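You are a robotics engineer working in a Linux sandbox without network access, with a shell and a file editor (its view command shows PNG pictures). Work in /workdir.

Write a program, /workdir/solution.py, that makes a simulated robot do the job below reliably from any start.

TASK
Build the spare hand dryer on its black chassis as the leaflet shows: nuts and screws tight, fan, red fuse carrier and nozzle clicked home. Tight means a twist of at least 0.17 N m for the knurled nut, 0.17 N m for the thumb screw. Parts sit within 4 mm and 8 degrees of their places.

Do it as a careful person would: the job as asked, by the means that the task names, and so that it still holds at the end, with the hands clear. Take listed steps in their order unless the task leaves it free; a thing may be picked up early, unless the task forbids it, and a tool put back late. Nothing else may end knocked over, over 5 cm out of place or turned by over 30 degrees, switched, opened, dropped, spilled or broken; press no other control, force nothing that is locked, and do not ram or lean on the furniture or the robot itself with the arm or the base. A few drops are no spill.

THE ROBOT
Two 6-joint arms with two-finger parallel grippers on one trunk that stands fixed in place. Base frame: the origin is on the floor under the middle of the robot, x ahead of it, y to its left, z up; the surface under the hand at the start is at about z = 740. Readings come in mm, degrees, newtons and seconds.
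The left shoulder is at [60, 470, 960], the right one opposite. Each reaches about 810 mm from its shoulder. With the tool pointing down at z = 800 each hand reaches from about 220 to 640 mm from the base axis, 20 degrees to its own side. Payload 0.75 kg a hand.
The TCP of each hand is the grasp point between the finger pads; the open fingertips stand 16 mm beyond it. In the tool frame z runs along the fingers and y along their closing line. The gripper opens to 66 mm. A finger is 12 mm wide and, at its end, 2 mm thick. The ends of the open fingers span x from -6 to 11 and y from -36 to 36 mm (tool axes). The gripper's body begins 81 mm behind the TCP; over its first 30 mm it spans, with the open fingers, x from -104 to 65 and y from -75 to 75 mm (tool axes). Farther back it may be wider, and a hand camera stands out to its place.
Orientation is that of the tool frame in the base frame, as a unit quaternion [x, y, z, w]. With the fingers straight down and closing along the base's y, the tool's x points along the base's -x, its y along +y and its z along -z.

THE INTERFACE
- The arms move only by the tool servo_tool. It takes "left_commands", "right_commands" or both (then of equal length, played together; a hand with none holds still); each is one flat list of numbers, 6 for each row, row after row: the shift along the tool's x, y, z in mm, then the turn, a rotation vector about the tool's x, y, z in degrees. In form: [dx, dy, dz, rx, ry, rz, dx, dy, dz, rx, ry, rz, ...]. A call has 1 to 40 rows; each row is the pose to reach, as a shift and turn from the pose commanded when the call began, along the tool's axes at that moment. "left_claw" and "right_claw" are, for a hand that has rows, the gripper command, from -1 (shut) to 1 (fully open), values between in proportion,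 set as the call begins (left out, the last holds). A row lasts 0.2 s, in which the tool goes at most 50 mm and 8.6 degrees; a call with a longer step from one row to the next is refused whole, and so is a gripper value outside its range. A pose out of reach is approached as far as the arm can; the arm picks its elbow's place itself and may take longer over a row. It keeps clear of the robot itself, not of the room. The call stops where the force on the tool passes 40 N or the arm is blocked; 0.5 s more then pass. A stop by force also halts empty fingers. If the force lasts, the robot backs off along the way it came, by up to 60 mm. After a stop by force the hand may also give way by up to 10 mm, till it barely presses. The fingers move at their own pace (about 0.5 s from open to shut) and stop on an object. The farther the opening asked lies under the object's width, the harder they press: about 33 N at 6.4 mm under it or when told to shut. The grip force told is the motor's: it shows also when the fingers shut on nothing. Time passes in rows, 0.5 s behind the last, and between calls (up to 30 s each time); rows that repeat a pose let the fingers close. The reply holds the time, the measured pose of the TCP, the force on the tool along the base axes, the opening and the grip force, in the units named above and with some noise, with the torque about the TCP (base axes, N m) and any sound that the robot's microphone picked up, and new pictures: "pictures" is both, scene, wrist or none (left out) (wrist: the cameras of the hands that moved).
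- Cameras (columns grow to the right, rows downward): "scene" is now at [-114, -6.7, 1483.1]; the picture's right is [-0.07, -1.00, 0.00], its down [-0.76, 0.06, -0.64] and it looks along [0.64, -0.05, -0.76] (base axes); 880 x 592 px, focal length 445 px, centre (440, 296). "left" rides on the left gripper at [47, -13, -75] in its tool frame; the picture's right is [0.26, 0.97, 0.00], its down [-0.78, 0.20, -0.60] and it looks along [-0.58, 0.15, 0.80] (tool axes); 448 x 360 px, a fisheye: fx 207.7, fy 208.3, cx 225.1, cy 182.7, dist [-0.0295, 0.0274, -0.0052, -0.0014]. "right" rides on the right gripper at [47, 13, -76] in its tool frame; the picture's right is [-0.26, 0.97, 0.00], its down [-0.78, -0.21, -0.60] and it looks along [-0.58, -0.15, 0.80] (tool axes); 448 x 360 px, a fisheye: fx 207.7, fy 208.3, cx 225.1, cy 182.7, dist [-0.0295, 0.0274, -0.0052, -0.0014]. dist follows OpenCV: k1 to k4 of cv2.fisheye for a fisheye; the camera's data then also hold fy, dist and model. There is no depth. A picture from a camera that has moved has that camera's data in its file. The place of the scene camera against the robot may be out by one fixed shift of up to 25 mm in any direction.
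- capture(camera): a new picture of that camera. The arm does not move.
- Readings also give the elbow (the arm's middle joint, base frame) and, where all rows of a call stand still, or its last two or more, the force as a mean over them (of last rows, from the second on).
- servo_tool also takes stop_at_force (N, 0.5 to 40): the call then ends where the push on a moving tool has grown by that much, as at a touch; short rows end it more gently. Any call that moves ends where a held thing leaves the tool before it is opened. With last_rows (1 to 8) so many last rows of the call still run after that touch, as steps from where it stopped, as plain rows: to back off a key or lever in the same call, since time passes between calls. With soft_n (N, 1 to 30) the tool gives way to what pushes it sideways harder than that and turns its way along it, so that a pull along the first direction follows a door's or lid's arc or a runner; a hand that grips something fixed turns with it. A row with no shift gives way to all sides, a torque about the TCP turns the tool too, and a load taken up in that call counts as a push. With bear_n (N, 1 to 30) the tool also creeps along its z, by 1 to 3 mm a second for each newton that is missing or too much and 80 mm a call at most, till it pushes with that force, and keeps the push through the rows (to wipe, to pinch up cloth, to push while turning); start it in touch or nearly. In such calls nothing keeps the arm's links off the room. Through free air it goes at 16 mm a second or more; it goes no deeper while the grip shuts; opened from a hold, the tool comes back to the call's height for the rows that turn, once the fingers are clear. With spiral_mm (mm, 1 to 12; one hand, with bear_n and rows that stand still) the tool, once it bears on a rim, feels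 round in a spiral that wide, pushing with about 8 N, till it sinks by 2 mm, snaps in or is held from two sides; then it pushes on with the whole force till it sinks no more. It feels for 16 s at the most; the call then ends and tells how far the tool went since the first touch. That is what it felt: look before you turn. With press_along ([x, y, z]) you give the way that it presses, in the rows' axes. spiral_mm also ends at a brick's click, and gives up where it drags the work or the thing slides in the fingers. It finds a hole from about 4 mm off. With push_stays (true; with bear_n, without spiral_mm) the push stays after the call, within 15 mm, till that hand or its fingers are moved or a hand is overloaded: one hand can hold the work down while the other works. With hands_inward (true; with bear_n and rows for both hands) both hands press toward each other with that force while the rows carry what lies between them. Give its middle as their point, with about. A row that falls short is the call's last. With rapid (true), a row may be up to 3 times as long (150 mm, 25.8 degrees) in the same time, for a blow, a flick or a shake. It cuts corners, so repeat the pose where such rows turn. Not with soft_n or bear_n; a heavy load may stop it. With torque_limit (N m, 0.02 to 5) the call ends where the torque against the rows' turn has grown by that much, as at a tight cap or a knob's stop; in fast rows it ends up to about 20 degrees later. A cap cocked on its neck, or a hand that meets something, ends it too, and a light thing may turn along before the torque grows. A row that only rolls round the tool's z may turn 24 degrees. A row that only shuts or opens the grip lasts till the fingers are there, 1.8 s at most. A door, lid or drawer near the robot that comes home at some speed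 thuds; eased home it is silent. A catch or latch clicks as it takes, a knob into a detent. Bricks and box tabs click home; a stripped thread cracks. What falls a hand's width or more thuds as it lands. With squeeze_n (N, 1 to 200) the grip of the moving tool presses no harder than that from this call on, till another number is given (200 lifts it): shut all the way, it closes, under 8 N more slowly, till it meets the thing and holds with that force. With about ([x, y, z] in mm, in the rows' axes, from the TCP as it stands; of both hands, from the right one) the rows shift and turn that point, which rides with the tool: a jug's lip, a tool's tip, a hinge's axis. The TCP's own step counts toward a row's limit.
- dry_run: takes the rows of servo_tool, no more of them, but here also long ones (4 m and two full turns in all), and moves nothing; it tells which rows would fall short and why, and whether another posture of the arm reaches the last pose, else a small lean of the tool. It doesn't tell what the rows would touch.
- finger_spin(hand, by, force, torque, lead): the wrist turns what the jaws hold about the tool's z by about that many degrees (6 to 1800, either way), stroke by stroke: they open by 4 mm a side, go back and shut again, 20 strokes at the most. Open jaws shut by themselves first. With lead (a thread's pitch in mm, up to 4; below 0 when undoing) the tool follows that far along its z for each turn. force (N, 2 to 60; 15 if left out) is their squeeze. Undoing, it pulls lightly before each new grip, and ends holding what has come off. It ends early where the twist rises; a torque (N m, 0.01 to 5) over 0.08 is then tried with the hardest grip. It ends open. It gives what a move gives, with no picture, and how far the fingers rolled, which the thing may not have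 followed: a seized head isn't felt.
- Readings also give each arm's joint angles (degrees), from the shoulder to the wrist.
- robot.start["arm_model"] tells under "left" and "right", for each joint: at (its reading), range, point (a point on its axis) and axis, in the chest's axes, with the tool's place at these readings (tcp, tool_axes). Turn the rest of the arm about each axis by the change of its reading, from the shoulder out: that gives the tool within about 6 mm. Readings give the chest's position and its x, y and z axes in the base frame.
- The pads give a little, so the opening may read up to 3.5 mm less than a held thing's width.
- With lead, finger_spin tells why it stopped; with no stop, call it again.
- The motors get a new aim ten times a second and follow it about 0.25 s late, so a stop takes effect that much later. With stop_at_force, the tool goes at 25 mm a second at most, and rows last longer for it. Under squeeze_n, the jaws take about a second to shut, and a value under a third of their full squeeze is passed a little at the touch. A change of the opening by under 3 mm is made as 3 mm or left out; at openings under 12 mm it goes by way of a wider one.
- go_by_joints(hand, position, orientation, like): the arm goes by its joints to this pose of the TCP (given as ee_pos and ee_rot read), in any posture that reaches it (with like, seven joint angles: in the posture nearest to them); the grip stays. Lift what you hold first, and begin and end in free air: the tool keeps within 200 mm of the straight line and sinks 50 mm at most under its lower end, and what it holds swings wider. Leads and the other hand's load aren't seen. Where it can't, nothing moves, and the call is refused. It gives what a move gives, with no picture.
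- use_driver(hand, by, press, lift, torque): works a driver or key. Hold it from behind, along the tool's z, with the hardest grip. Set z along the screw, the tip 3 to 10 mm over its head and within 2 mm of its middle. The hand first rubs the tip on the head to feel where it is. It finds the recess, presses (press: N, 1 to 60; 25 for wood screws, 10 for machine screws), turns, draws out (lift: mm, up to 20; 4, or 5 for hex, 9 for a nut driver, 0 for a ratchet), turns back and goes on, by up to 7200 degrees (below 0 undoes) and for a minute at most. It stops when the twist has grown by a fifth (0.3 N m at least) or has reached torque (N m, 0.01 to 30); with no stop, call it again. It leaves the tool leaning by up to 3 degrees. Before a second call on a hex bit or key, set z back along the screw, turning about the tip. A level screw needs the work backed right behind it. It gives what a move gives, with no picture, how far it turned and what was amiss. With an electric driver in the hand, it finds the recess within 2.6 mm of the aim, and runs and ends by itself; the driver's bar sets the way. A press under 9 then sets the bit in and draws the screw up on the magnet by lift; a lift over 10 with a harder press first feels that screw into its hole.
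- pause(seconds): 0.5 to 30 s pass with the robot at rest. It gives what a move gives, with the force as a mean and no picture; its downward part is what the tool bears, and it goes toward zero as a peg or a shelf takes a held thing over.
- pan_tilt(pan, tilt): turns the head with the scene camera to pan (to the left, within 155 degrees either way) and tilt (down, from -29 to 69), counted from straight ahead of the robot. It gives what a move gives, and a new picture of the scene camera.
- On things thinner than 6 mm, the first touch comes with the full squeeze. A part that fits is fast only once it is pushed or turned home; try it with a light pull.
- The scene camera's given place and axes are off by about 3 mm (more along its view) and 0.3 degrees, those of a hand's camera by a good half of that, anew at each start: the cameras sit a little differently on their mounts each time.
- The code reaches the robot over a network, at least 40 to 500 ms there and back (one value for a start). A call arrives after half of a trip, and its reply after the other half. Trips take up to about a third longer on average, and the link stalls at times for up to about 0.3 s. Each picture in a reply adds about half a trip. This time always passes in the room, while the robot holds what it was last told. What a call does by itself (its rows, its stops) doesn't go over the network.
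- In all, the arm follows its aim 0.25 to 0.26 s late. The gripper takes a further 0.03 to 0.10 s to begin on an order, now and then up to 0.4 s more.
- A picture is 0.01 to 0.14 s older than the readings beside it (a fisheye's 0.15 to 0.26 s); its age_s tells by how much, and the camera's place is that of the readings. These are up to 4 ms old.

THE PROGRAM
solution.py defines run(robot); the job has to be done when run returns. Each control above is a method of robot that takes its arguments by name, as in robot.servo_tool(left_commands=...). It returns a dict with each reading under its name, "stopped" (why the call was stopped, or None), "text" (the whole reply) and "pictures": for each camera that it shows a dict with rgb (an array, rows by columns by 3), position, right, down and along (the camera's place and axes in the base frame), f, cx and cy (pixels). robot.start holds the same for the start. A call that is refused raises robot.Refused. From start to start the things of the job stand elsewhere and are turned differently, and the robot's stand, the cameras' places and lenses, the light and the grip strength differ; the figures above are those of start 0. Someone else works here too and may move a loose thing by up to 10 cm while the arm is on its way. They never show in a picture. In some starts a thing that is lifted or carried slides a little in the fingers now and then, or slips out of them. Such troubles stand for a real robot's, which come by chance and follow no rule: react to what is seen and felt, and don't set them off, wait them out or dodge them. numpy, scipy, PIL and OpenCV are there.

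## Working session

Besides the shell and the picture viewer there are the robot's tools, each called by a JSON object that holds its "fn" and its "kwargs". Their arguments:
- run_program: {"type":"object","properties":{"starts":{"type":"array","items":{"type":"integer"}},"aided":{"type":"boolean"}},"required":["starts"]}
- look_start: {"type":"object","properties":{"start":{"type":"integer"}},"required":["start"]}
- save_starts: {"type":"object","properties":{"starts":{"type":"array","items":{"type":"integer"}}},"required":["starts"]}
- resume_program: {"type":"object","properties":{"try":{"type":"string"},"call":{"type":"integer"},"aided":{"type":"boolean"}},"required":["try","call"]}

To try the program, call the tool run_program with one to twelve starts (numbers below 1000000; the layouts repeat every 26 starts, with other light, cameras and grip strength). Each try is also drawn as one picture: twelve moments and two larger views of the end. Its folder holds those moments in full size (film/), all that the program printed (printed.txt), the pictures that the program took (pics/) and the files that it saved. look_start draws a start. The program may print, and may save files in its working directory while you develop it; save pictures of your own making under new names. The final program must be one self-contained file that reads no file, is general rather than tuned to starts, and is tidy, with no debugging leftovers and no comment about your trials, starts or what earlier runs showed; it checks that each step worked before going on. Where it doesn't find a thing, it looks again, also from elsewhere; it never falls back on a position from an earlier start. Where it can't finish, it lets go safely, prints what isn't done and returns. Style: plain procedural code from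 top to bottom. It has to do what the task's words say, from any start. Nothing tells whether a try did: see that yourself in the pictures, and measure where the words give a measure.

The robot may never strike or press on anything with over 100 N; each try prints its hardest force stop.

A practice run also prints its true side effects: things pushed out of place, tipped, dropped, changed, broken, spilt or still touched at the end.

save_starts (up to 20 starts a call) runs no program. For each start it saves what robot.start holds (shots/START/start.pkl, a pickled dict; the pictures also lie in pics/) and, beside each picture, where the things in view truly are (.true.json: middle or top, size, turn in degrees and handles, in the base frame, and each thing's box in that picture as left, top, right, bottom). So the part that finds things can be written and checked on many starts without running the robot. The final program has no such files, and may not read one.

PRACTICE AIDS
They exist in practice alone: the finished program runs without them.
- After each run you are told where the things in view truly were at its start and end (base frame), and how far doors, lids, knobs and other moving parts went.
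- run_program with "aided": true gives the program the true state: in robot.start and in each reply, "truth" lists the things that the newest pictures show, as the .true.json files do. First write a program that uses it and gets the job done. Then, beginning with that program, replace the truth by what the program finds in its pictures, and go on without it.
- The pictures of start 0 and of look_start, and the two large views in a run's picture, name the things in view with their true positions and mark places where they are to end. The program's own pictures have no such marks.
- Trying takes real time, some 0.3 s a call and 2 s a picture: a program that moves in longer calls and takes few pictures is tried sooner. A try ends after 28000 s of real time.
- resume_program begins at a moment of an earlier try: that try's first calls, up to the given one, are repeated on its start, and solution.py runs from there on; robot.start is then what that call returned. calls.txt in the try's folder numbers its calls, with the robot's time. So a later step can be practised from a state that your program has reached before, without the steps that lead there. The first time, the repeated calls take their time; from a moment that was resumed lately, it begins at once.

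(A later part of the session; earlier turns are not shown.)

```bash
cd /workdir; cat src/55_kinds.py src/60_room.py src/80_planning.py
```

```text
# ---------------------------------------------------------------- the kinds of parts

ROUND, HALVES = turn('z', np.arange(0, 360, 15)), turn('z', [0, 180])
UPRIGHT, FLAT, ON_END, UPSIDE_DOWN = EYE, turn('x', 90), turn('y', 90), turn('x', 180)
ACROSS = {'y': EYE, 'x': turn('z', 90), 'z': turn('x', 90), 'any': ROUND[:12]}


def distinct(poses, alike):
    """The poses without those that look like an earlier one."""
    kept = [poses[0]]
    for pose in poses:
        if abs((np.array(kept)[:, None] @ alike - pose)[..., :3, :3]).max((2, 3)).min() > 0.08:
            kept.append(pose)
    return np.array(kept)


def make_kind(name, form, alike, rests, clue, holds, count=1):
    """alike: the moves that leave the part looking the same. rests: the ways it can lie.
    clue: a colour that gives it away, at what height, and the radius of that patch.
    holds, the best first: where the pads take it, across which of its axes, and its width there."""
    low, high = form['corners'].min(0), form['corners'].max(0)
    radius = norm(form['corners'] - (low + high) / 2, axis=1).max()
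    lies = products(turn('z', np.arange(0, 360, 15 if radius < 60 else 7.5)), rests)
    swaps = products(shift(*(low + high) / 2), turn('y', [0, 90, 180, 270]), HALVES, shift(*-(low + high) / 2))
    swaps = [swap for swap in swaps if norm(apply(swap, form['corners']).min(0) - low) < 4
             and abs(np.array(rests)[:, 2, 2] - swap[2, 2]).min() < 0.1]
    grips, widths, flaws = [], [], []
    for rank, (point, axis, width) in enumerate(holds):
        tools = products(shift(*point), ACROSS[axis], turn('y', np.arange(0, 360, 5)), HALVES, shift(*-PAD))
        hand = hand_points(width + 5)
        clear = np.array([max(depth_in(hull, apply(tool, hand)).max() for hull in form['hulls']) < -1.5 for tool in tools])
        grips += list(tools[clear])
        widths += [width] * clear.sum()
        flaws += [4 * rank] * clear.sum()
    return dict(name=name, form=form, alike=alike, spins=alike[alike[:, 2, 2] > 0], round=len(alike) >= len(ROUND),
                middle=(low + high) / 2, radius=radius, lies=distinct(lies, alike), swaps=distinct(swaps, alike)[1:], clue=clue,
                points=np.vstack([surface_points(corners, 3 + radius / 8) for corners in form['solids']]),
                grips=np.array(grips), widths=np.array(widths), flaws=np.array([flaws, flaws], float), count=count)


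def either_way_up(height):
    return products(ROUND, [EYE, shift(z=height) @ UPSIDE_DOWN])


BOX_RESTS = [UPRIGHT, FLAT, ON_END, UPSIDE_DOWN]
KINDS = {kind['name']: kind for kind in [
    make_kind('chassis', CHASSIS, EYE[None], [UPRIGHT], ('black', DECK, 60), []),
    make_kind('cover', COVER, EYE[None], [UPRIGHT], ('white', 92, 60), [((-36, 0, 98.5), 'x', 45)]),
    make_kind('fuse carrier', FUSE, HALVES, BOX_RESTS, ('red', 10, 8),
              [((0, 0, 21), 'y', 14), ((0, 0, 19), 'x', 28), ((0, 0, 14), 'z', 28)]),
    make_kind('capacitor', CAPACITOR, ROUND, [UPRIGHT, ON_END, UPSIDE_DOWN], ('purple', 15, 8),
              [((0, 0, 40), 'y', 24), ((0, 0, 26), 'y', 24)]),
    make_kind('air filter', FILTER, HALVES, BOX_RESTS, ('blue', 30, 12),
              [((0, 0, 42), 'y', 16), ((0, 0, 28), 'x', 58), ((0, 0, 28), 'z', 56), ((0, 0, 44), 'x', 58)]),
    make_kind('sensor board', SENSOR, HALVES, [UPRIGHT, turn('x', 94)], ('green', 20, 12),
              [((0, 0, 43), 'y', 9), ((0, 0, 22), 'x', 56), ((0, 0, 44), 'x', 56)]),
    make_kind('fan wheel', FAN, ROUND, [UPRIGHT, ON_END, UPSIDE_DOWN], ('orange', 12, 20), [((0, 0, 6), 'y', 56), ((0, 0, 10), 'y', 56)]),
    make_kind('screw holder', HOLDER, HALVES, [UPRIGHT], ('wood', 14, 13), []),
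    make_kind('heater cassette', HEATER, HALVES, BOX_RESTS, ('tan', 30, 14),
              [((0, 0, 42), 'y', 20), ((0, 0, 28), 'z', 56)]),
    make_kind('motor', MOTOR, EYE[None], [UPRIGHT], ('brass', 33, 4), [((0, 0, 18), 'any', 44)]),
    make_kind('knurled nut', NUT, either_way_up(14), [UPRIGHT, ON_END], ('brass', 8, 9),
              [((0, 0, 7.5), 'y', 23), ((0, 0, 7), 'z', 14)], count=2),
    make_kind('nozzle', NOZZLE, HALVES, [UPRIGHT], ('busy', 25, 20), [((0, 0, 13), 'any', 54)]),
    make_kind('thumb screw', SCREW, ROUND, [UPRIGHT, ON_END, UPSIDE_DOWN], ('dark', 13, 9), [((0, 0, 16.5), 'y', 24)], count=2),
    make_kind('motor mount', MOUNT, either_way_up(12), [UPRIGHT, ON_END], ('dark', 5, 8),
              [((0, 0, 6.5), 'y', 20), ((0, 0, 6), 'z', 12)], count=2)]}

# ---------------------------------------------------------------- keeping clear of things

MAP_CORNER = np.array([-450, -800])
MAP_SIZE = np.array([850, 1600])
TABLE = -9.0


def named(name):
    return [part for part in PARTS if part['kind']['name'] == name]


def things(skip=None):
    """The shape and the pose of all that stands on the board."""
    return [(part['kind']['form'], part['pose']) for part in PARTS if part is not skip and part['pose'] is not None]


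def blockers(skip=None):
    return [hull for form, pose in things(skip) for hull in placed_hulls(form, pose)]


def relief(margin, skip=None):
    """The height of everything over the table, a mm a cell; all but the board is widened by a margin."""
    heights = np.full(MAP_SIZE[::-1], TABLE, np.float32)
    bodies = [apply(pose, corners) for form, pose in things(skip) + [(BOARD, EYE), (BACKDROP, EYE)]
              for corners in form['solids']]
    for corners in sorted(bodies, key=lambda corners: corners[:, 2].max()):
        top = float(corners[:, 2].max())
        outline = cv2.convexHull((corners[:, :2] - MAP_CORNER).round().astype(np.int32))
        cv2.fillConvexPoly(heights, outline, top)
        cv2.polylines(heights, [outline], True, top, max(1, int(2 * margin) * (top > 1)))
    return heights


def hazards(margin, skip=None, floor=TABLE):
    """The relief, filled up to a floor, or to the height of the tallest part that lies nobody knows where."""
    lost = [2 * min(part['kind']['radius'], 62) for part in PARTS if part['pose'] is None and part is not skip]
    return np.maximum(relief(margin, skip), np.float32(max(lost + [floor])))


def height_at(heights, points):
    cells = np.clip(points[..., :2] + (0.5 - MAP_CORNER).astype(np.float32), 0, MAP_SIZE - 1).astype(np.int32)
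    return heights[cells[..., 1], cells[..., 0]]


def headroom(heights, poses, points):
    """For each pose, by how much the nearest of the points stays above the relief."""
    rooms = []
    for batch in np.array_split(poses.astype(np.float32), len(poses) // 300 + 1):
        placed = apply(batch, points.astype(np.float32))
        rooms.append((placed[..., 2] - height_at(heights, placed)).min(1, initial=1e3))
    return np.concatenate(rooms)


def load_points(arm):
    """Points over the hand and over what it holds."""
    points = hand_points(reading(arm, 'opening'))
    if arm['held'] is None:
        return points
    return np.vstack([points, apply(arm['hold'], arm['held']['kind']['points'])])


def raised(arm, q, height):
    """The joints with the tool so much higher; where it cannot stay as it is, with the wrist higher and drawn in."""
    higher = backward(arm, shift(z=height) @ forward(arm, q))
    if leeway(higher) > min(leeway(q), 0) - 1 and abs(higher - q)[3:].max() < 60:
        return higher
    bends = np.radians([q[1], q[1] + q[2]])
    out, up = np.cos(bends) @ (UPPER_ARM, FOREARM), height - np.sin(bends) @ (UPPER_ARM, FOREARM)
    return np.r_[q[0], shoulder_and_elbow(min(out, np.sqrt(594 ** 2 - up ** 2)), up), q[3:]]


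def column(arm, q, heights, points):
    """The joint path straight up from q till the points are clear of the relief."""
    pose = tool_pose(arm, q)
    rise = max(0, 18 - headroom(heights, pose[None], points)[0])
    path = solve(arm, shift(z=np.linspace(0, rise, int(rise / 8) + 2)) @ pose)
    ends = (abs(np.diff(path, axis=0)).max(1) > 25) | (leeway(path[1:]) < min(leeway(q) - 0.5, -3))
    path = path[:np.r_[ends, True].argmax() + 1]
    missing = rise + pose[2, 3] - tool_pose(arm, path[-1])[2, 3]
    return path if missing < 5 else np.vstack([path, raised(arm, path[-1], missing)])


def travel(arm, goal, **options):
    """Goes to the goal joints: straight up out of what is near, over the lowest arch that clears
    everything, the more the farther from its ends, and straight down."""
    heights, points = hazards(12, arm['held'], 25), load_points(arm)
    up, down = column(arm, joints(arm), heights, points), column(arm, goal, heights, points)[::-1]
    best = np.inf, None
    for rise, drop in sorted(grid(*[[0, 30, 70, 120, 190, 270]] * 2), key=sum):
        corners = [up[-1], raised(arm, up[-1], rise), raised(arm, down[0], drop), down[0]]
        path = np.vstack([np.linspace(a, b, int(abs(a - b).max() / 1.5) + 2) for a, b in zip(corners, corners[1:])])
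        poses = tool_pose(arm, path)
        rooms = np.minimum(headroom(heights, poses, points), body_room(path))
        covered = np.r_[0, np.cumsum(norm(np.diff(poses[:, :3, 3], axis=0), axis=1))]
        wanted = np.minimum(np.minimum(rooms[0] + covered / 6, rooms[-1] + (covered[-1] - covered) / 6), 36) - 4
        lack = np.square(np.maximum(wanted - rooms, 0)).sum()
        if lack < best[0] - 20:
            best = lack, path
        if lack < 20:
            break
    glide(arm, [(up, 15), (best[1], 40 if arm['held'] is None else 30)], **options)
    if abs(down[0] - down[-1]).max() > 0.2:
        glide(arm, [(down, 12)])


def parking_joints(arm):
    return np.array([8 * arm['side'], -97, 100, 0, 87, 0])


def park(arm):
    """Takes the arm aside. There it is given a known command, if a stop has left that in doubt."""
    if abs(joints(arm) - parking_joints(arm)).max() > 5:
        travel(arm, parking_joints(arm))
    if not arm['exact']:
        pose = forward(arm, parking_joints(arm))
        call('go_by_joints', hand=arm['name'], position=pose[:3, 3].tolist(),
             orientation=Rotation.from_matrix(pose[:3, :3]).as_quat().tolist())
        arm.update(command=parking_joints(arm), sag=SAG, exact=True)


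def use(arm):
    """Parks the other arm, to give this one (or the scene camera) the whole table."""
    for other in ARMS.values():
        if other is not arm:
            park(other)


# ---------------------------------------------------------------- choosing how to take a part

NEVER = 1e4
TRANSFER = 100
OPEN_BY = 14
TOUCH = -0.5


def opening_for(width):
    return min(width + OPEN_BY, WIDEST)


def tool_costs(arm, tools, opening, maps, slant=3, rise=30):
    """What it costs the arm to be at each tool pose, in tilt, in stretch and in lack of room. The maps are
    reliefs with a narrow and with a wide margin; slant is how far the closing line may be from level,
    and rise how far the tool must be able to go straight up."""
    tilt = angle_between(tools[:, :3, 2], (0, 0, -1))
    costs = np.full(len(tools), NEVER)
    good = np.nonzero((tilt < 68) & (abs(tools[:, 2, 1]) < np.sin(np.radians(slant))))[0]
    good = good[headroom(maps[0], tools[good], hand_points(opening)[::15]) > TOUCH]
    q = solve(arm, tools[good])
    room = np.minimum(leeway(q), leeway(solve(arm, shift(z=rise) @ tools[good])) + 2)
    good, room, elbow = good[room > 1], room[room > 1], q[room > 1, 2]
    tight, wide = [headroom(heights, tools[good], hand_points(opening)) for heights in maps]
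    costs[good] = (0.3 * tilt[good] + 0.8 * np.maximum(tilt[good] - 45, 0) + 60 * abs(tools[good, 2, 1])
                   + 3 * np.maximum(12 - room, 0) + 3 * np.maximum(32 - elbow, 0)
                   + 8 * np.maximum(2.5 - tight, 0) + 25 * (wide < 0) + NEVER * (tight < TOUCH))
    return costs


def grasps(arm, kind, pose, maps, slant=3, seated=False):
    """For each grip on a part at this pose: the cost of the arm's best way to hold it so, and the
    look-alike of the pose that goes with it. In its seat a screw needs room to be turned a little."""
    alikes = pose @ kind['spins']
    tools = alikes[:, None] @ kind['grips']
    costs, rise = np.empty(tools.shape[:2]), 100 if seated and kind['form'] is COVER else 30
    for width in set(kind['widths']):
        chosen = tools[:, kind['widths'] == width]
        found = tool_costs(arm, chosen.reshape(-1, 4, 4), opening_for(width), maps, slant, rise)
        costs[:, kind['widths'] == width] = found.reshape(chosen.shape[:2])
    if seated:
        tilt = angle_between(tools[..., :3, 2], (0, 0, -1))
        costs += 0.3 * tilt + 5 * np.maximum(tilt - 32, 0)
    if seated and kind['form'] is SCREW:
        costs = np.maximum(costs, np.roll(costs, 1, axis=0))
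    return costs.min(0), alikes[costs.argmin(0)]


def free_spots(part, shunned, count=7):
    """Places on the board, well apart, with room to set the part down: those far from the shunned
    points, or if there are none, those that both arms reach."""
    room = cv2.distanceTransform((abs(relief(0, part)) < 1).astype(np.uint8), cv2.DIST_L2, 5)
    spots = grid(np.arange(-190, 121, 10), np.arange(-370, 371, 10), [0])
    spare = height_at(room, spots) - np.clip(36, 0.65 * part['kind']['radius'], part['kind']['radius'])
    if shunned:
        worth = np.min([norm(spots - point, axis=1) for point in shunned], 0).clip(0, 260) - 0.3 * norm(spots - part['pose'][:3, 3], axis=1)
    else:
        worth = -np.max([norm((spots + STATE['origin'][:3, 3] - arm['shoulder'])[:, :2], axis=1) for arm in ARMS.values()], 0)
    worth, chosen = np.where(spare > 3, worth + 2 * np.minimum(spare, 30), -NEVER), []
    while len(chosen) < count and worth.max() > -NEVER:
        chosen.append(spots[worth.argmax()])
        worth[norm(spots - chosen[-1], axis=1) < 20 + 12 * len(chosen)] = -NEVER
    return np.reshape(chosen, (-1, 3))


def stages(part, shunned=()):
    """The poses in which the part can be set down, and a cost for how easily it tips or rolls there."""
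    kind = part['kind']
    lies = kind['lies'] @ shift(*-kind['middle'])
    corners = apply(lies, kind['form']['corners'])
    lowest = corners[..., 2].min(1)
    feet = np.where(corners[..., 2:] < lowest[:, None, None] + 1, corners[..., :2] @ ROUND[:, :2, 0].T, -1)
    risks = np.minimum(-8 * lowest / np.maximum(feet.max(1).min(1), 0.1), 60)
    spots = free_spots(part, shunned)
    poses = products(shift(*spots.T), shift(z=-lowest) @ lies)
    clear, roomy = [abs(height_at(relief(margin, part), apply(poses, kind['points']))).max(1) < 1 for margin in (6, 16)]
    risks = np.tile(risks, len(spots)) + 20 * ~roomy
    for point in shunned:
        risks += np.maximum(200 - norm(apply(poses, kind['points']) - point, axis=2).min(1), 0)
    return poses[clear], risks[clear]


def ways(part, poses, **options):
    """For each pose and for each arm's every grip: the cost of holding the part so, and the look-alike of the pose."""
    maps = relief(3, part), relief(9, part)
    found = [grasps(arm, part['kind'], pose, maps, **options) for pose in poses for arm in ARMS.values()]
    costs, alikes = [np.array([entry[k] for entry in found]) for k in (0, 1)]
    size = len(poses), part['flaws'].size
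    return costs.reshape(size) + part['flaws'].ravel(), alikes.reshape(*size, 4, 4)


def plan(part, seat=None, shunned=()):
    """The first transfer of the cheapest way to the seat, which may lead over stages where the part is set
    down and taken anew; without a seat, away from the shunned points. Returns the whole cost, the arm, the grip,
    the look-alike of the part's pose to take it at, the pose to bring it to, and whether that is the seat."""
    starts, start_poses = ways(part, part['pose'][None], slant=36)
    ends, end_poses = ways(part, [] if seat is None else [seat], seated=True)
    onward = ends
    if seat is None or (starts + ends).min() > 0.8 * TRANSFER and max(starts.min(), ends.min()) < NEVER:
        poses, risks = stages(part, shunned)
        stops, stop_poses = ways(part, poses)
        end_poses = np.vstack([end_poses, stop_poses])
        for _ in range(3):
            remaining = risks + (0 if seat is None else TRANSFER + (stops + onward.min(0)).min(1))
            onward = np.vstack([ends, stops + remaining[:, None]])
    if not len(onward):
        return (NEVER,) + (None,) * 5
    end, way = np.unravel_index((starts + onward).argmin(), onward.shape)
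    side, grip = np.unravel_index(way, part['flaws'].shape)
    return starts[0, way] + onward[end, way], list(ARMS.values())[side], grip, start_poses[0, way], end_poses[end, way], end < len(ends)
```

```bash
cd /workdir; cat src/70_looking.py src/75_finding.py
```

```text
# ---------------------------------------------------------------- taking pictures, and tuning the arms by them

# Standard deviations: of the tuning before any picture, and of what it leaves open in each picture.
TUNING_SPREAD = np.r_[[2.5] * 6, 25, 25, 10, 0.2, 0.2, 0.5, [0.4] * 3, [0.2] * 3]
JITTER = np.array([0.5, 0.5, 0.5, 0.12, 0.12, 0.12])


def hand_camera(arm, q, tuning):
    return tool_pose(arm, q, tuning) @ arm['mount'] @ twist(tuning[12:])


def camera_slopes(arm, q, tuning):
    """The hand camera's nudge for a unit of each tuning value."""
    pose = hand_camera(arm, q, tuning)
    return np.array([gap(pose, hand_camera(arm, q, tuning + step)) for step in 0.01 * np.eye(18)]).T * 100


def lever(point):
    """Turns a nudge about the point into the same motion about the world's origin."""
    return np.block([[np.eye(3), np.radians(np.cross(np.eye(3), point))], [np.zeros((3, 3)), np.eye(3)]])


def retune(arm):
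    """Finds the tuning that best explains where the chassis was seen from."""
    for _ in range(3):
        normal, pull = np.diag(TUNING_SPREAD ** -2.0), -arm['tuning'] / TUNING_SPREAD ** 2
        for q, seen, weight in arm['sightings']:
            slopes, miss = camera_slopes(arm, q, arm['tuning']), gap(hand_camera(arm, q, arm['tuning']), seen)
            normal, pull = normal + slopes.T @ weight @ slopes, pull + slopes.T @ weight @ miss
        arm['tuning'] = arm['tuning'] + np.linalg.solve(normal, pull)
    arm['doubt'] = inv(normal)


def snap(arm):
    """A view from a hand's camera, placed by the arm's joints."""
    picture = stay(arm, 2, pictures='wrist')['pictures'][arm['name']]
    q = joints(arm)
    view = make_view(picture, hand_camera(arm, q, arm['tuning']))
    view.update(hand=arm['name'], q=q, tool=tool_pose(arm, q))
    if arm['held'] is not None:
        arm['held']['pose'] = view['tool'] @ arm['hold']
    blank_out(view, dict(solids=fingers(reading(arm, 'opening'))), view['tool'])
    balance(view, blockers())
    return view


def spread_seen(view, pose, looseness=2.0):
    """The covariance of the nudge by which a thing at this pose may seem off in a hand's view."""
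    arm = ARMS[view['hand']]
    slopes, carry = camera_slopes(arm, view['q'], arm['tuning']), lever(view['pose'][:3, 3] - pose[:3, 3])
    return carry @ (slopes @ arm['doubt'] @ slopes.T + np.diag((looseness * JITTER) ** 2)) @ carry.T


def learn_from(arm, view):
    """Mends the arm's tuning by where the view shows the chassis, if it shows enough of it."""
    spread, guess = spread_seen(view, EYE, 1), EYE
    reach = min(3 * np.sqrt(spread.diagonal()[:2].max()), 60)
    if reach > 8:
        turns = products(shift(z=np.array([-15, 0, 15])), turn('z', [-6, -3, 0, 3, 6]))
        guess = slide(CHASSIS, turns, [view], reach, max(2, reach / 15))[0]
    radii = (8, 6, 5, 4, 3, 3, 2, 2) if reach > 8 else (5, 4, 3, 2, 2)
    seen, information, matched, length = fit(CHASSIS, guess, [view], spread, radii, EYE)
    if matched > max(150, 0.35 * length):
        camera = inv(seen) @ view['pose']
        carry = lever(camera[:3, 3])
        covariance = inv(carry.T @ information @ carry + 1e-6 * np.eye(6)) + np.diag(JITTER ** 2)
        arm['sightings'].append((view['q'], camera, inv(covariance)))
        retune(arm)


def viewpoints(arm, target, distances, lift=12, room=25):
    """Joints from which the camera sees the target, lift degrees above the picture's middle,
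    and the directions from the target to the camera."""
    around = np.arange(0, 360, 24)
    eyes = products(shift(*target), turn('z', around), turn('y', [8, 22, 36, 50]), turn('z', around),
                    shift(z=np.array(distances)), turn('x', 180))
    poses = eyes @ inv(arm['mount'] @ turn('x', lift))
    q = solve(arm, poses)
    good = np.nonzero((leeway(q) > 3) & (poses[:, 2, 2] < -0.4))[0]
    good = good[headroom(hazards(room), poses[good], hand_points(WIDEST)[::2]) > room]
    return q[good], eyes[good, :3, 3]


def look(target, distance, others=(), steep=0.6, lift=12, skip=None):
    """A view of the target by the hand that has one most easily, from above and from another
    side than the other views."""
    best, hulls = None, blockers(skip)
    for arm in ARMS.values():
        q, eyes = viewpoints(arm, target, distance * np.array([1, 1.25, 1.6, 2.3]), lift, 18)
        costs = (steep * angle_between(eyes - target, (0, 0, 1)) + 60 * norm(eyes - target, axis=1) / distance
                 + 0.06 * abs(q - joints(arm)).sum(1))
        for side in [(0, 0, 3), (9, 9, 3), (-9, -9, 3), (9, -9, 3), (-9, 9, 3)]:
            costs += 20 * hidden(eyes, target + side, hulls)
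        for view in others:
            costs += 1.5 * np.maximum(45 - angle_between(eyes - target, view['pose'][:3, 3] - target), 0)
        if len(q) and (best is None or costs.min() < best[0]):
            best = costs.min(), arm, q[costs.argmin()]
    if best is None:
        raise Trouble('no hand can see the place')
    _, arm, q = best
    use(arm)
    travel(arm, q)
    return snap(arm)


def find_mount(arm):
    """Mends the camera's place on the hand by the look of the open fingertips."""
    picture = stay(arm, pictures='wrist')['pictures'][arm['name']]
    view, opening = make_view(picture, arm['mount']), reading(arm, 'opening')
    view['clear'][:] = 0
    for tip in project(view, np.array([(5, opening / 2, 12), (5, -opening / 2, 12)])):
        cv2.circle(view['clear'], tuple(tip.astype(int)), 42, 1, -1)
    form = shape(*[solid(corners, 'black', 2) for corners in fingers(opening, [FINGER_TIP])])
    guess = slide(form, [EYE], [view], 6, 1)[0]
    pose, _, matched, length = fit(form, guess, [view], [2, 2, 2, 0.05, 0.05, 0.05], (5, 4, 3, 2, 2, 2), EYE)
    if matched > 0.5 * length:
        arm['mount'] = inv(pose) @ arm['mount']
    return matched > 0.5 * length


def calibrate(arm):
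    """Looks at the chassis from postures as unlike as can be, till the arm's errors are known."""
    use(arm)
    retune(arm)
    for _ in range(4):
        if find_mount(arm):
            break
        travel(arm, joints(arm) + (-6 * arm['side'], 0, 0, 0, 0, 25))
    options, eyes = viewpoints(arm, (-10, 0, DECK), [250, 310], lift=28, room=20)
    if len(options) < 12:
        raise Trouble('the chassis is out of the %s hand\'s sight' % arm['name'])
    novelty = 100 - angle_between(eyes, (0, 0, 1)) - 0.2 * abs(options[:, 3:] - joints(arm)[3:]).sum(1)
    for count in range(12):
        q = options[novelty.argmax()]
        distance = norm((options - q) * (2, 1.5, 1, 0.7, 1, 0.35), axis=1)
        novelty = np.minimum(novelty, distance) if count else distance
        travel(arm, q)
        learn_from(arm, snap(arm))
        if len(arm['sightings']) >= 7:
            return
    raise Trouble('the %s hand\'s camera does not make out the chassis' % arm['name'])


def scene_view():
    use(None)
    picture = call('capture', camera='scene')['pictures']['scene']
    view = make_view(picture, inv(STATE['origin']) @ camera_pose(picture))
    balance(view, blockers())
    return view


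def find_chassis():
    """Sets the world's origin where the scene camera sees the chassis."""
    for pan, tilt in [(-4, 48), (12, 52), (-20, 44)]:
        call('pan_tilt', pan=pan, tilt=tilt)
        view = scene_view()
        view['white'] = np.percentile(view['rgb'], 90, axis=(0, 1))
        guesses = [shift(x, y) for x, y in grid([-120, 0, 120], [-240, -120, 0, 120, 240])]
        for guess in slide(CHASSIS, guesses, [view], 60, 4)[:3]:
            pose, _, matched, length = fit(CHASSIS, guess, [view], [20, 20, 5, 0.3, 0.3, 1])
            if matched > 0.4 * length:
                STATE['origin'] = STATE['origin'] @ shift(*pose[:3, 3])
                return
    raise Trouble('the chassis is not to be seen')


def wake(robot):
    STATE.update(robot=robot, reading=robot.start, origin=shift(520, 0, 749))
    PARTS[:] = [dict(kind=kind, pose=None, placed=False, home=False, flaws=kind['flaws'].copy(), turns=0, twists=[])
                for kind in KINDS.values() for _ in range(kind['count'])]
    named('chassis')[0].update(pose=EYE, placed=True, home=True)
    for name in ('left', 'right'):
        ARMS[name] = make_arm(name, robot.start)
    for arm in ARMS.values():
        glide(arm, [(parking_joints(arm)[None], 40)])


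# ---------------------------------------------------------------- finding the parts

SEARCH_X, SEARCH_Y = np.arange(-236, 181, 3), np.arange(-400, 456, 3)
SURE = 0.45
RIVALS = {'motor mount': 'thumb screw', 'thumb screw': 'motor mount'}


def middle_of(kind, pose):
    return apply(pose, kind['middle'])[0]


def misfit(kind, pose, goal):
    """How far, and by how many degrees, a part is from a goal, or from any pose that looks the same."""
    between = (inv(goal @ kind['alike']) @ pose)[:, :3, :3]
    if kind['round']:
        angle = np.arccos(min(between[:, 2, 2].max(), 1))
    else:
        angle = np.arccos(np.clip((np.trace(between, axis1=1, axis2=2).max() - 1) / 2, -1, 1))
    return norm(middle_of(kind, pose) - middle_of(kind, goal)), np.degrees(angle)


def without_known(views):
    """The views with the known things blanked out, but for the holder, in which screws may stand."""
    views = [dict(view, clear=view['clear'].copy(), hues={}) for view in views]
    for view in views:
        for form, pose in things():
            if form is not HOLDER:
                blank_out(view, form, pose, 2)
    return views


def focus(views, spot, radius, skip=None):
    """The views that show a spot, each with the things that may hide some of what lies there."""
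    cloud = spot + grid(*[np.linspace(-radius, radius, 5)] * 3)
    cloud[:, 2] = np.maximum(cloud[:, 2], 1)
    hulls, shown = blockers(skip), []
    for view in views:
        eye = view['pose'][:3, 3]
        view = dict(view, blockers=[hull for hull in hulls if hidden(cloud, eye, [hull]).any()])
        share = (sample(view['clear'], project(view, cloud)) * ~hidden(cloud, eye, view['blockers'])).mean()
        if share > 0.15:
            shown.append((share * view['focal'][0] / norm(eye - spot), view))
    return [view for _, view in sorted(shown, key=lambda entry: -entry[0])]


def clues(kind, views):
    """The spots where most views show the kind's telling colour and no known thing lies, the likeliest first."""
    colour, height, radius = kind['clue']
    points = grid(SEARCH_X, SEARCH_Y, [height]).reshape(len(SEARCH_X), len(SEARCH_Y), 3)
    total, weights = np.zeros(points.shape[:2]), np.full(points.shape[:2], 0.3)
    for view in views:
        pixels, eye = project(view, points), view['pose'][:3, 3]
        weight = (view['focal'][0] / norm(points - eye, axis=2)) ** 2
        total += weight * sample(likeness(view, colour), pixels) / COLOURS.get(colour, [1])[0]
        weights += weight * sample(view['clear'], pixels)
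    likely = cv2.GaussianBlur((total - 0.3) / weights, (0, 0), radius / 5)
    ground = height_at(relief(1), points)
    free = (ground < 1) | (abs(ground - 14) < 1.2) & (kind['form'] is SCREW)
    peaks = np.nonzero(free & (likely >= cv2.dilate(likely * free - ~free, np.ones((7, 7)))))
    return points[peaks][np.argsort(-likely[peaks])]


def resting_poses(kind, spot, heights):
    """The ways a part may lie at a spot: flat, or leaning where the ground falls away. Also how much the ground varies."""
    ring = grid(*[np.linspace(-1, 1, 9)] * 2, [0]) * (min(kind['radius'], 32) + 3)
    ground = np.minimum(height_at(heights, spot + ring), DECK + 2)
    lies = kind['lies']
    if np.ptp(ground) > 3 and kind['radius'] < 60:
        downhill = np.degrees(np.arctan2(*(-(ground - ground.mean()) @ ring)[1::-1]))
        lies = products(turn('z', downhill), turn('y', [0, 17, 34]), turn('z', -downhill), lies)
    poses = shift(*spot[:2]) @ lies @ shift(*-kind['middle'])
    lowest = apply(poses, kind['form']['corners'])[..., 2].min(1)
    rises = -headroom(np.minimum(heights, DECK + 2), poses, kind['points'])
    level = abs(lies[:, 2, :3]).max(1) > 0.99
    sunk = [(shift(z=floor - lowest) @ poses)[level & (rises + lowest > floor + 3)] for floor in (TABLE, 0) if floor >= ground.min()]
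    poses = np.vstack([shift(z=rises) @ poses] + sunk)
    return poses, np.ptp(ground)


def tidy(kind, pose):
    """The pose raised if it sinks a little into the ground, and a round part's spun so that its y axis is level.
    One that looks the same either way up has its top upward or, if it has toppled off the board, away from that."""
    sunk = np.array([TABLE, 0]) - apply(pose, kind['form']['corners'])[:, 2].min()
    pose = shift(z=sunk[sunk < 3.5].max(initial=0)) @ pose
    if not kind['round']:
        return pose
    top = unit(pose[:3, 3] - np.clip(pose[:3, 3], (-180, -365, -ANY), (110, 365, ANY))) + (0, 0, 1)
    pose = max(pose @ kind['alike'], key=lambda alike: alike[:3, 2] @ top)
    return pose @ turn('z', np.degrees(np.arctan2(pose[2, 1], pose[2, 0])))


def examine(kind, spot, views, reach, skip=None):
    """The pose in which a part of this kind best suits the views around a spot, how well it does,
    and by how much better than when turned some other way."""
    views, form = focus(views, spot, reach + kind['radius'], skip)[:5], kind['form']
    if not views:
        return -1, 0, None
    heights = relief(0, skip)
    hulls = [hull for other, pose in things(skip) if other is not HOLDER for hull in placed_hulls(other, pose)]
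    poses, uneven = resting_poses(kind, spot, heights)
    spread = [5, 5, 4, 10, 10, 10] if uneven > 3 else [5, 5, 1, 1, 1, 10]

    def tried(seed):
        pose, _, matched, length = fit(form, seed, views, spread, (7, 5, 4, 3, 2, 2))
        afloat = np.clip(headroom(heights, pose[None], kind['points'])[0] / 3 - 1, 0, 1)
        buried = np.mean(np.max([depth_in(hull, apply(pose, kind['points'])) for hull in hulls], 0) > 3)
        return suits(form, pose, views)[0][0] + matched - (0.4 + afloat) * length - 4 * buried * (length + 60), length, pose

    found = [tried(seed) for seed in slide(form, poses, views, reach, reach / 6)[:5 if kind['radius'] > 20 else 10]]
    best = max(found, key=lambda entry: entry[0])[2]
    found += [tried(best @ swap) for swap in kind['swaps']]
    score, length, pose = max(found, key=lambda entry: entry[0])
    others = [entry[0] for entry in found if misfit(kind, entry[2], pose)[1] > 20]
    return score / (length + 60), (score - max(others, default=0)) / min(length + 60, 600), tidy(kind, pose)


def work():
    """The part by which the work is seen: the chassis, till the cover hides it."""
    return [part for part in named('chassis') + named('cover') if part['home']][-1]


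def overview():
    """Views of the whole table: the scene camera's, and the hands' from above."""
    views = [scene_view()]
    base, base_pose = work()['kind']['form'], work()['pose']
    seen, _, matched, length = fit(base, base_pose, views, [4, 4, 4, 0.2, 0.2, 0.2])
    if matched > 0.4 * length:
        views[0]['pose'] = base_pose @ inv(seen) @ views[0]['pose']
    for x, y in [(60, -170), (60, -330), (-140, -330), (-140, -170), (-160, -30),
                 (-150, 110), (-140, 240), (-130, 380), (50, 380), (60, 260), (60, 140)]:
        views.append(look(np.array([x, y, 10.0]), 230, steep=1.5, lift=15))
    return views


def guesses(kind, views, searched=()):
    """Poses where the views may show a part of this kind, the likeliest first."""
    views, found = without_known(views), []
    spots = [spot for spot in clues(kind, views) if all(norm(spot[:2] - other[:2]) > 12 for other in searched)]
    for spot in spots[:8]:
        if all(norm(spot[:2] - middle_of(kind, pose)[:2]) > 12 for _, pose in found):
            quality, _, pose = examine(kind, spot, views, max(6 + kind['radius'] / 3, kind['radius'] - 70))
            if quality > 0.1:
                found.append((quality, pose))
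            if quality > SURE + 0.2:
                break
    return [pose for _, pose in sorted(found, key=lambda entry: -entry[0])]


def inspect(part, spot):
    """Looks closely at a spot from several sides, till it is clear how the part lies there, or that it does not."""
    kind, views = part['kind'], []
    while len(views) < 5:
        views.append(look(spot, 110 + 1.3 * kind['radius'], views, 0.15, 12 + kind['radius'] / 8, part))
        if len(views) > 1:
            quality, margin, pose = examine(kind, spot, views, 9 + kind['radius'] / 6, part)
            print('  inspect', kind['name'], spot.round(), len(views), round(quality, 2), round(margin, 2))
            if quality > SURE and margin > 0.12 or quality < 0.15 and len(views) > 2:
                break
    if quality < SURE - 0.1:
        return False
    if kind['name'] in RIVALS and examine(KINDS[RIVALS[kind['name']]], spot, views, 9, part)[0] > quality:
        return False
    part['pose'] = pose
    return True


def find(part, views):
    """Finds a part wherever the views hint at it; failing that, in new views."""
    part['pose'], searched = None, []
    for _ in range(3):
        for pose in guesses(part['kind'], views or overview(), searched)[:4]:
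            part['pose'] = pose
            searched.append(middle_of(part['kind'], pose))
            if inspect(part, searched[-1]):
                return
            part['pose'] = None
        views = None
    raise Trouble('the %s is not to be found' % part['kind']['name'])


def take_stock():
    """Places every part roughly, so that the hands can go low, and then makes sure of each."""
    views, loose = overview(), [part for part in PARTS if not part['home']]
    STATE['scene'] = views[0]['tone']
    for part in loose:
        part['pose'] = next(iter(guesses(part['kind'], views)), None)
    for part in sorted(loose, key=lambda part: 0 if part['pose'] is None else -part['pose'][1, 3]):
        if part['pose'] is None or not inspect(part, middle_of(part['kind'], part['pose'])):
            part['pose'] = None
    for part in loose:
        if part['pose'] is None:
            find(part, views)


def watch(doubtful=None):
    """Finds anew the part in doubt, and every loose one whose place has changed in the scene camera's picture."""
    view, spots = scene_view(), []
    change = norm(cv2.GaussianBlur(view['tone'] - STATE['scene'], (0, 0), 1), axis=2) / view['white'].mean()
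    STATE['scene'] = view['tone']
    for part in PARTS:
        if part['pose'] is None:
            spots.append((part, None))
        elif not part['placed']:
            pixels = project(view, apply(part['pose'], part['kind']['points']))
            if part is doubtful or (sample(change, pixels) > 0.15).mean() > 0.2:
                print('  watch', part['kind']['name'], round((sample(change, pixels) > 0.15).mean(), 2))
                spots.append((part, middle_of(part['kind'], part['pose'])))
                part['pose'] = None
    for part, spot in spots:
        if spot is not None:
            inspect(part, spot)
    for part, _ in spots:
        if part['pose'] is None:
            find(part, [view])
```

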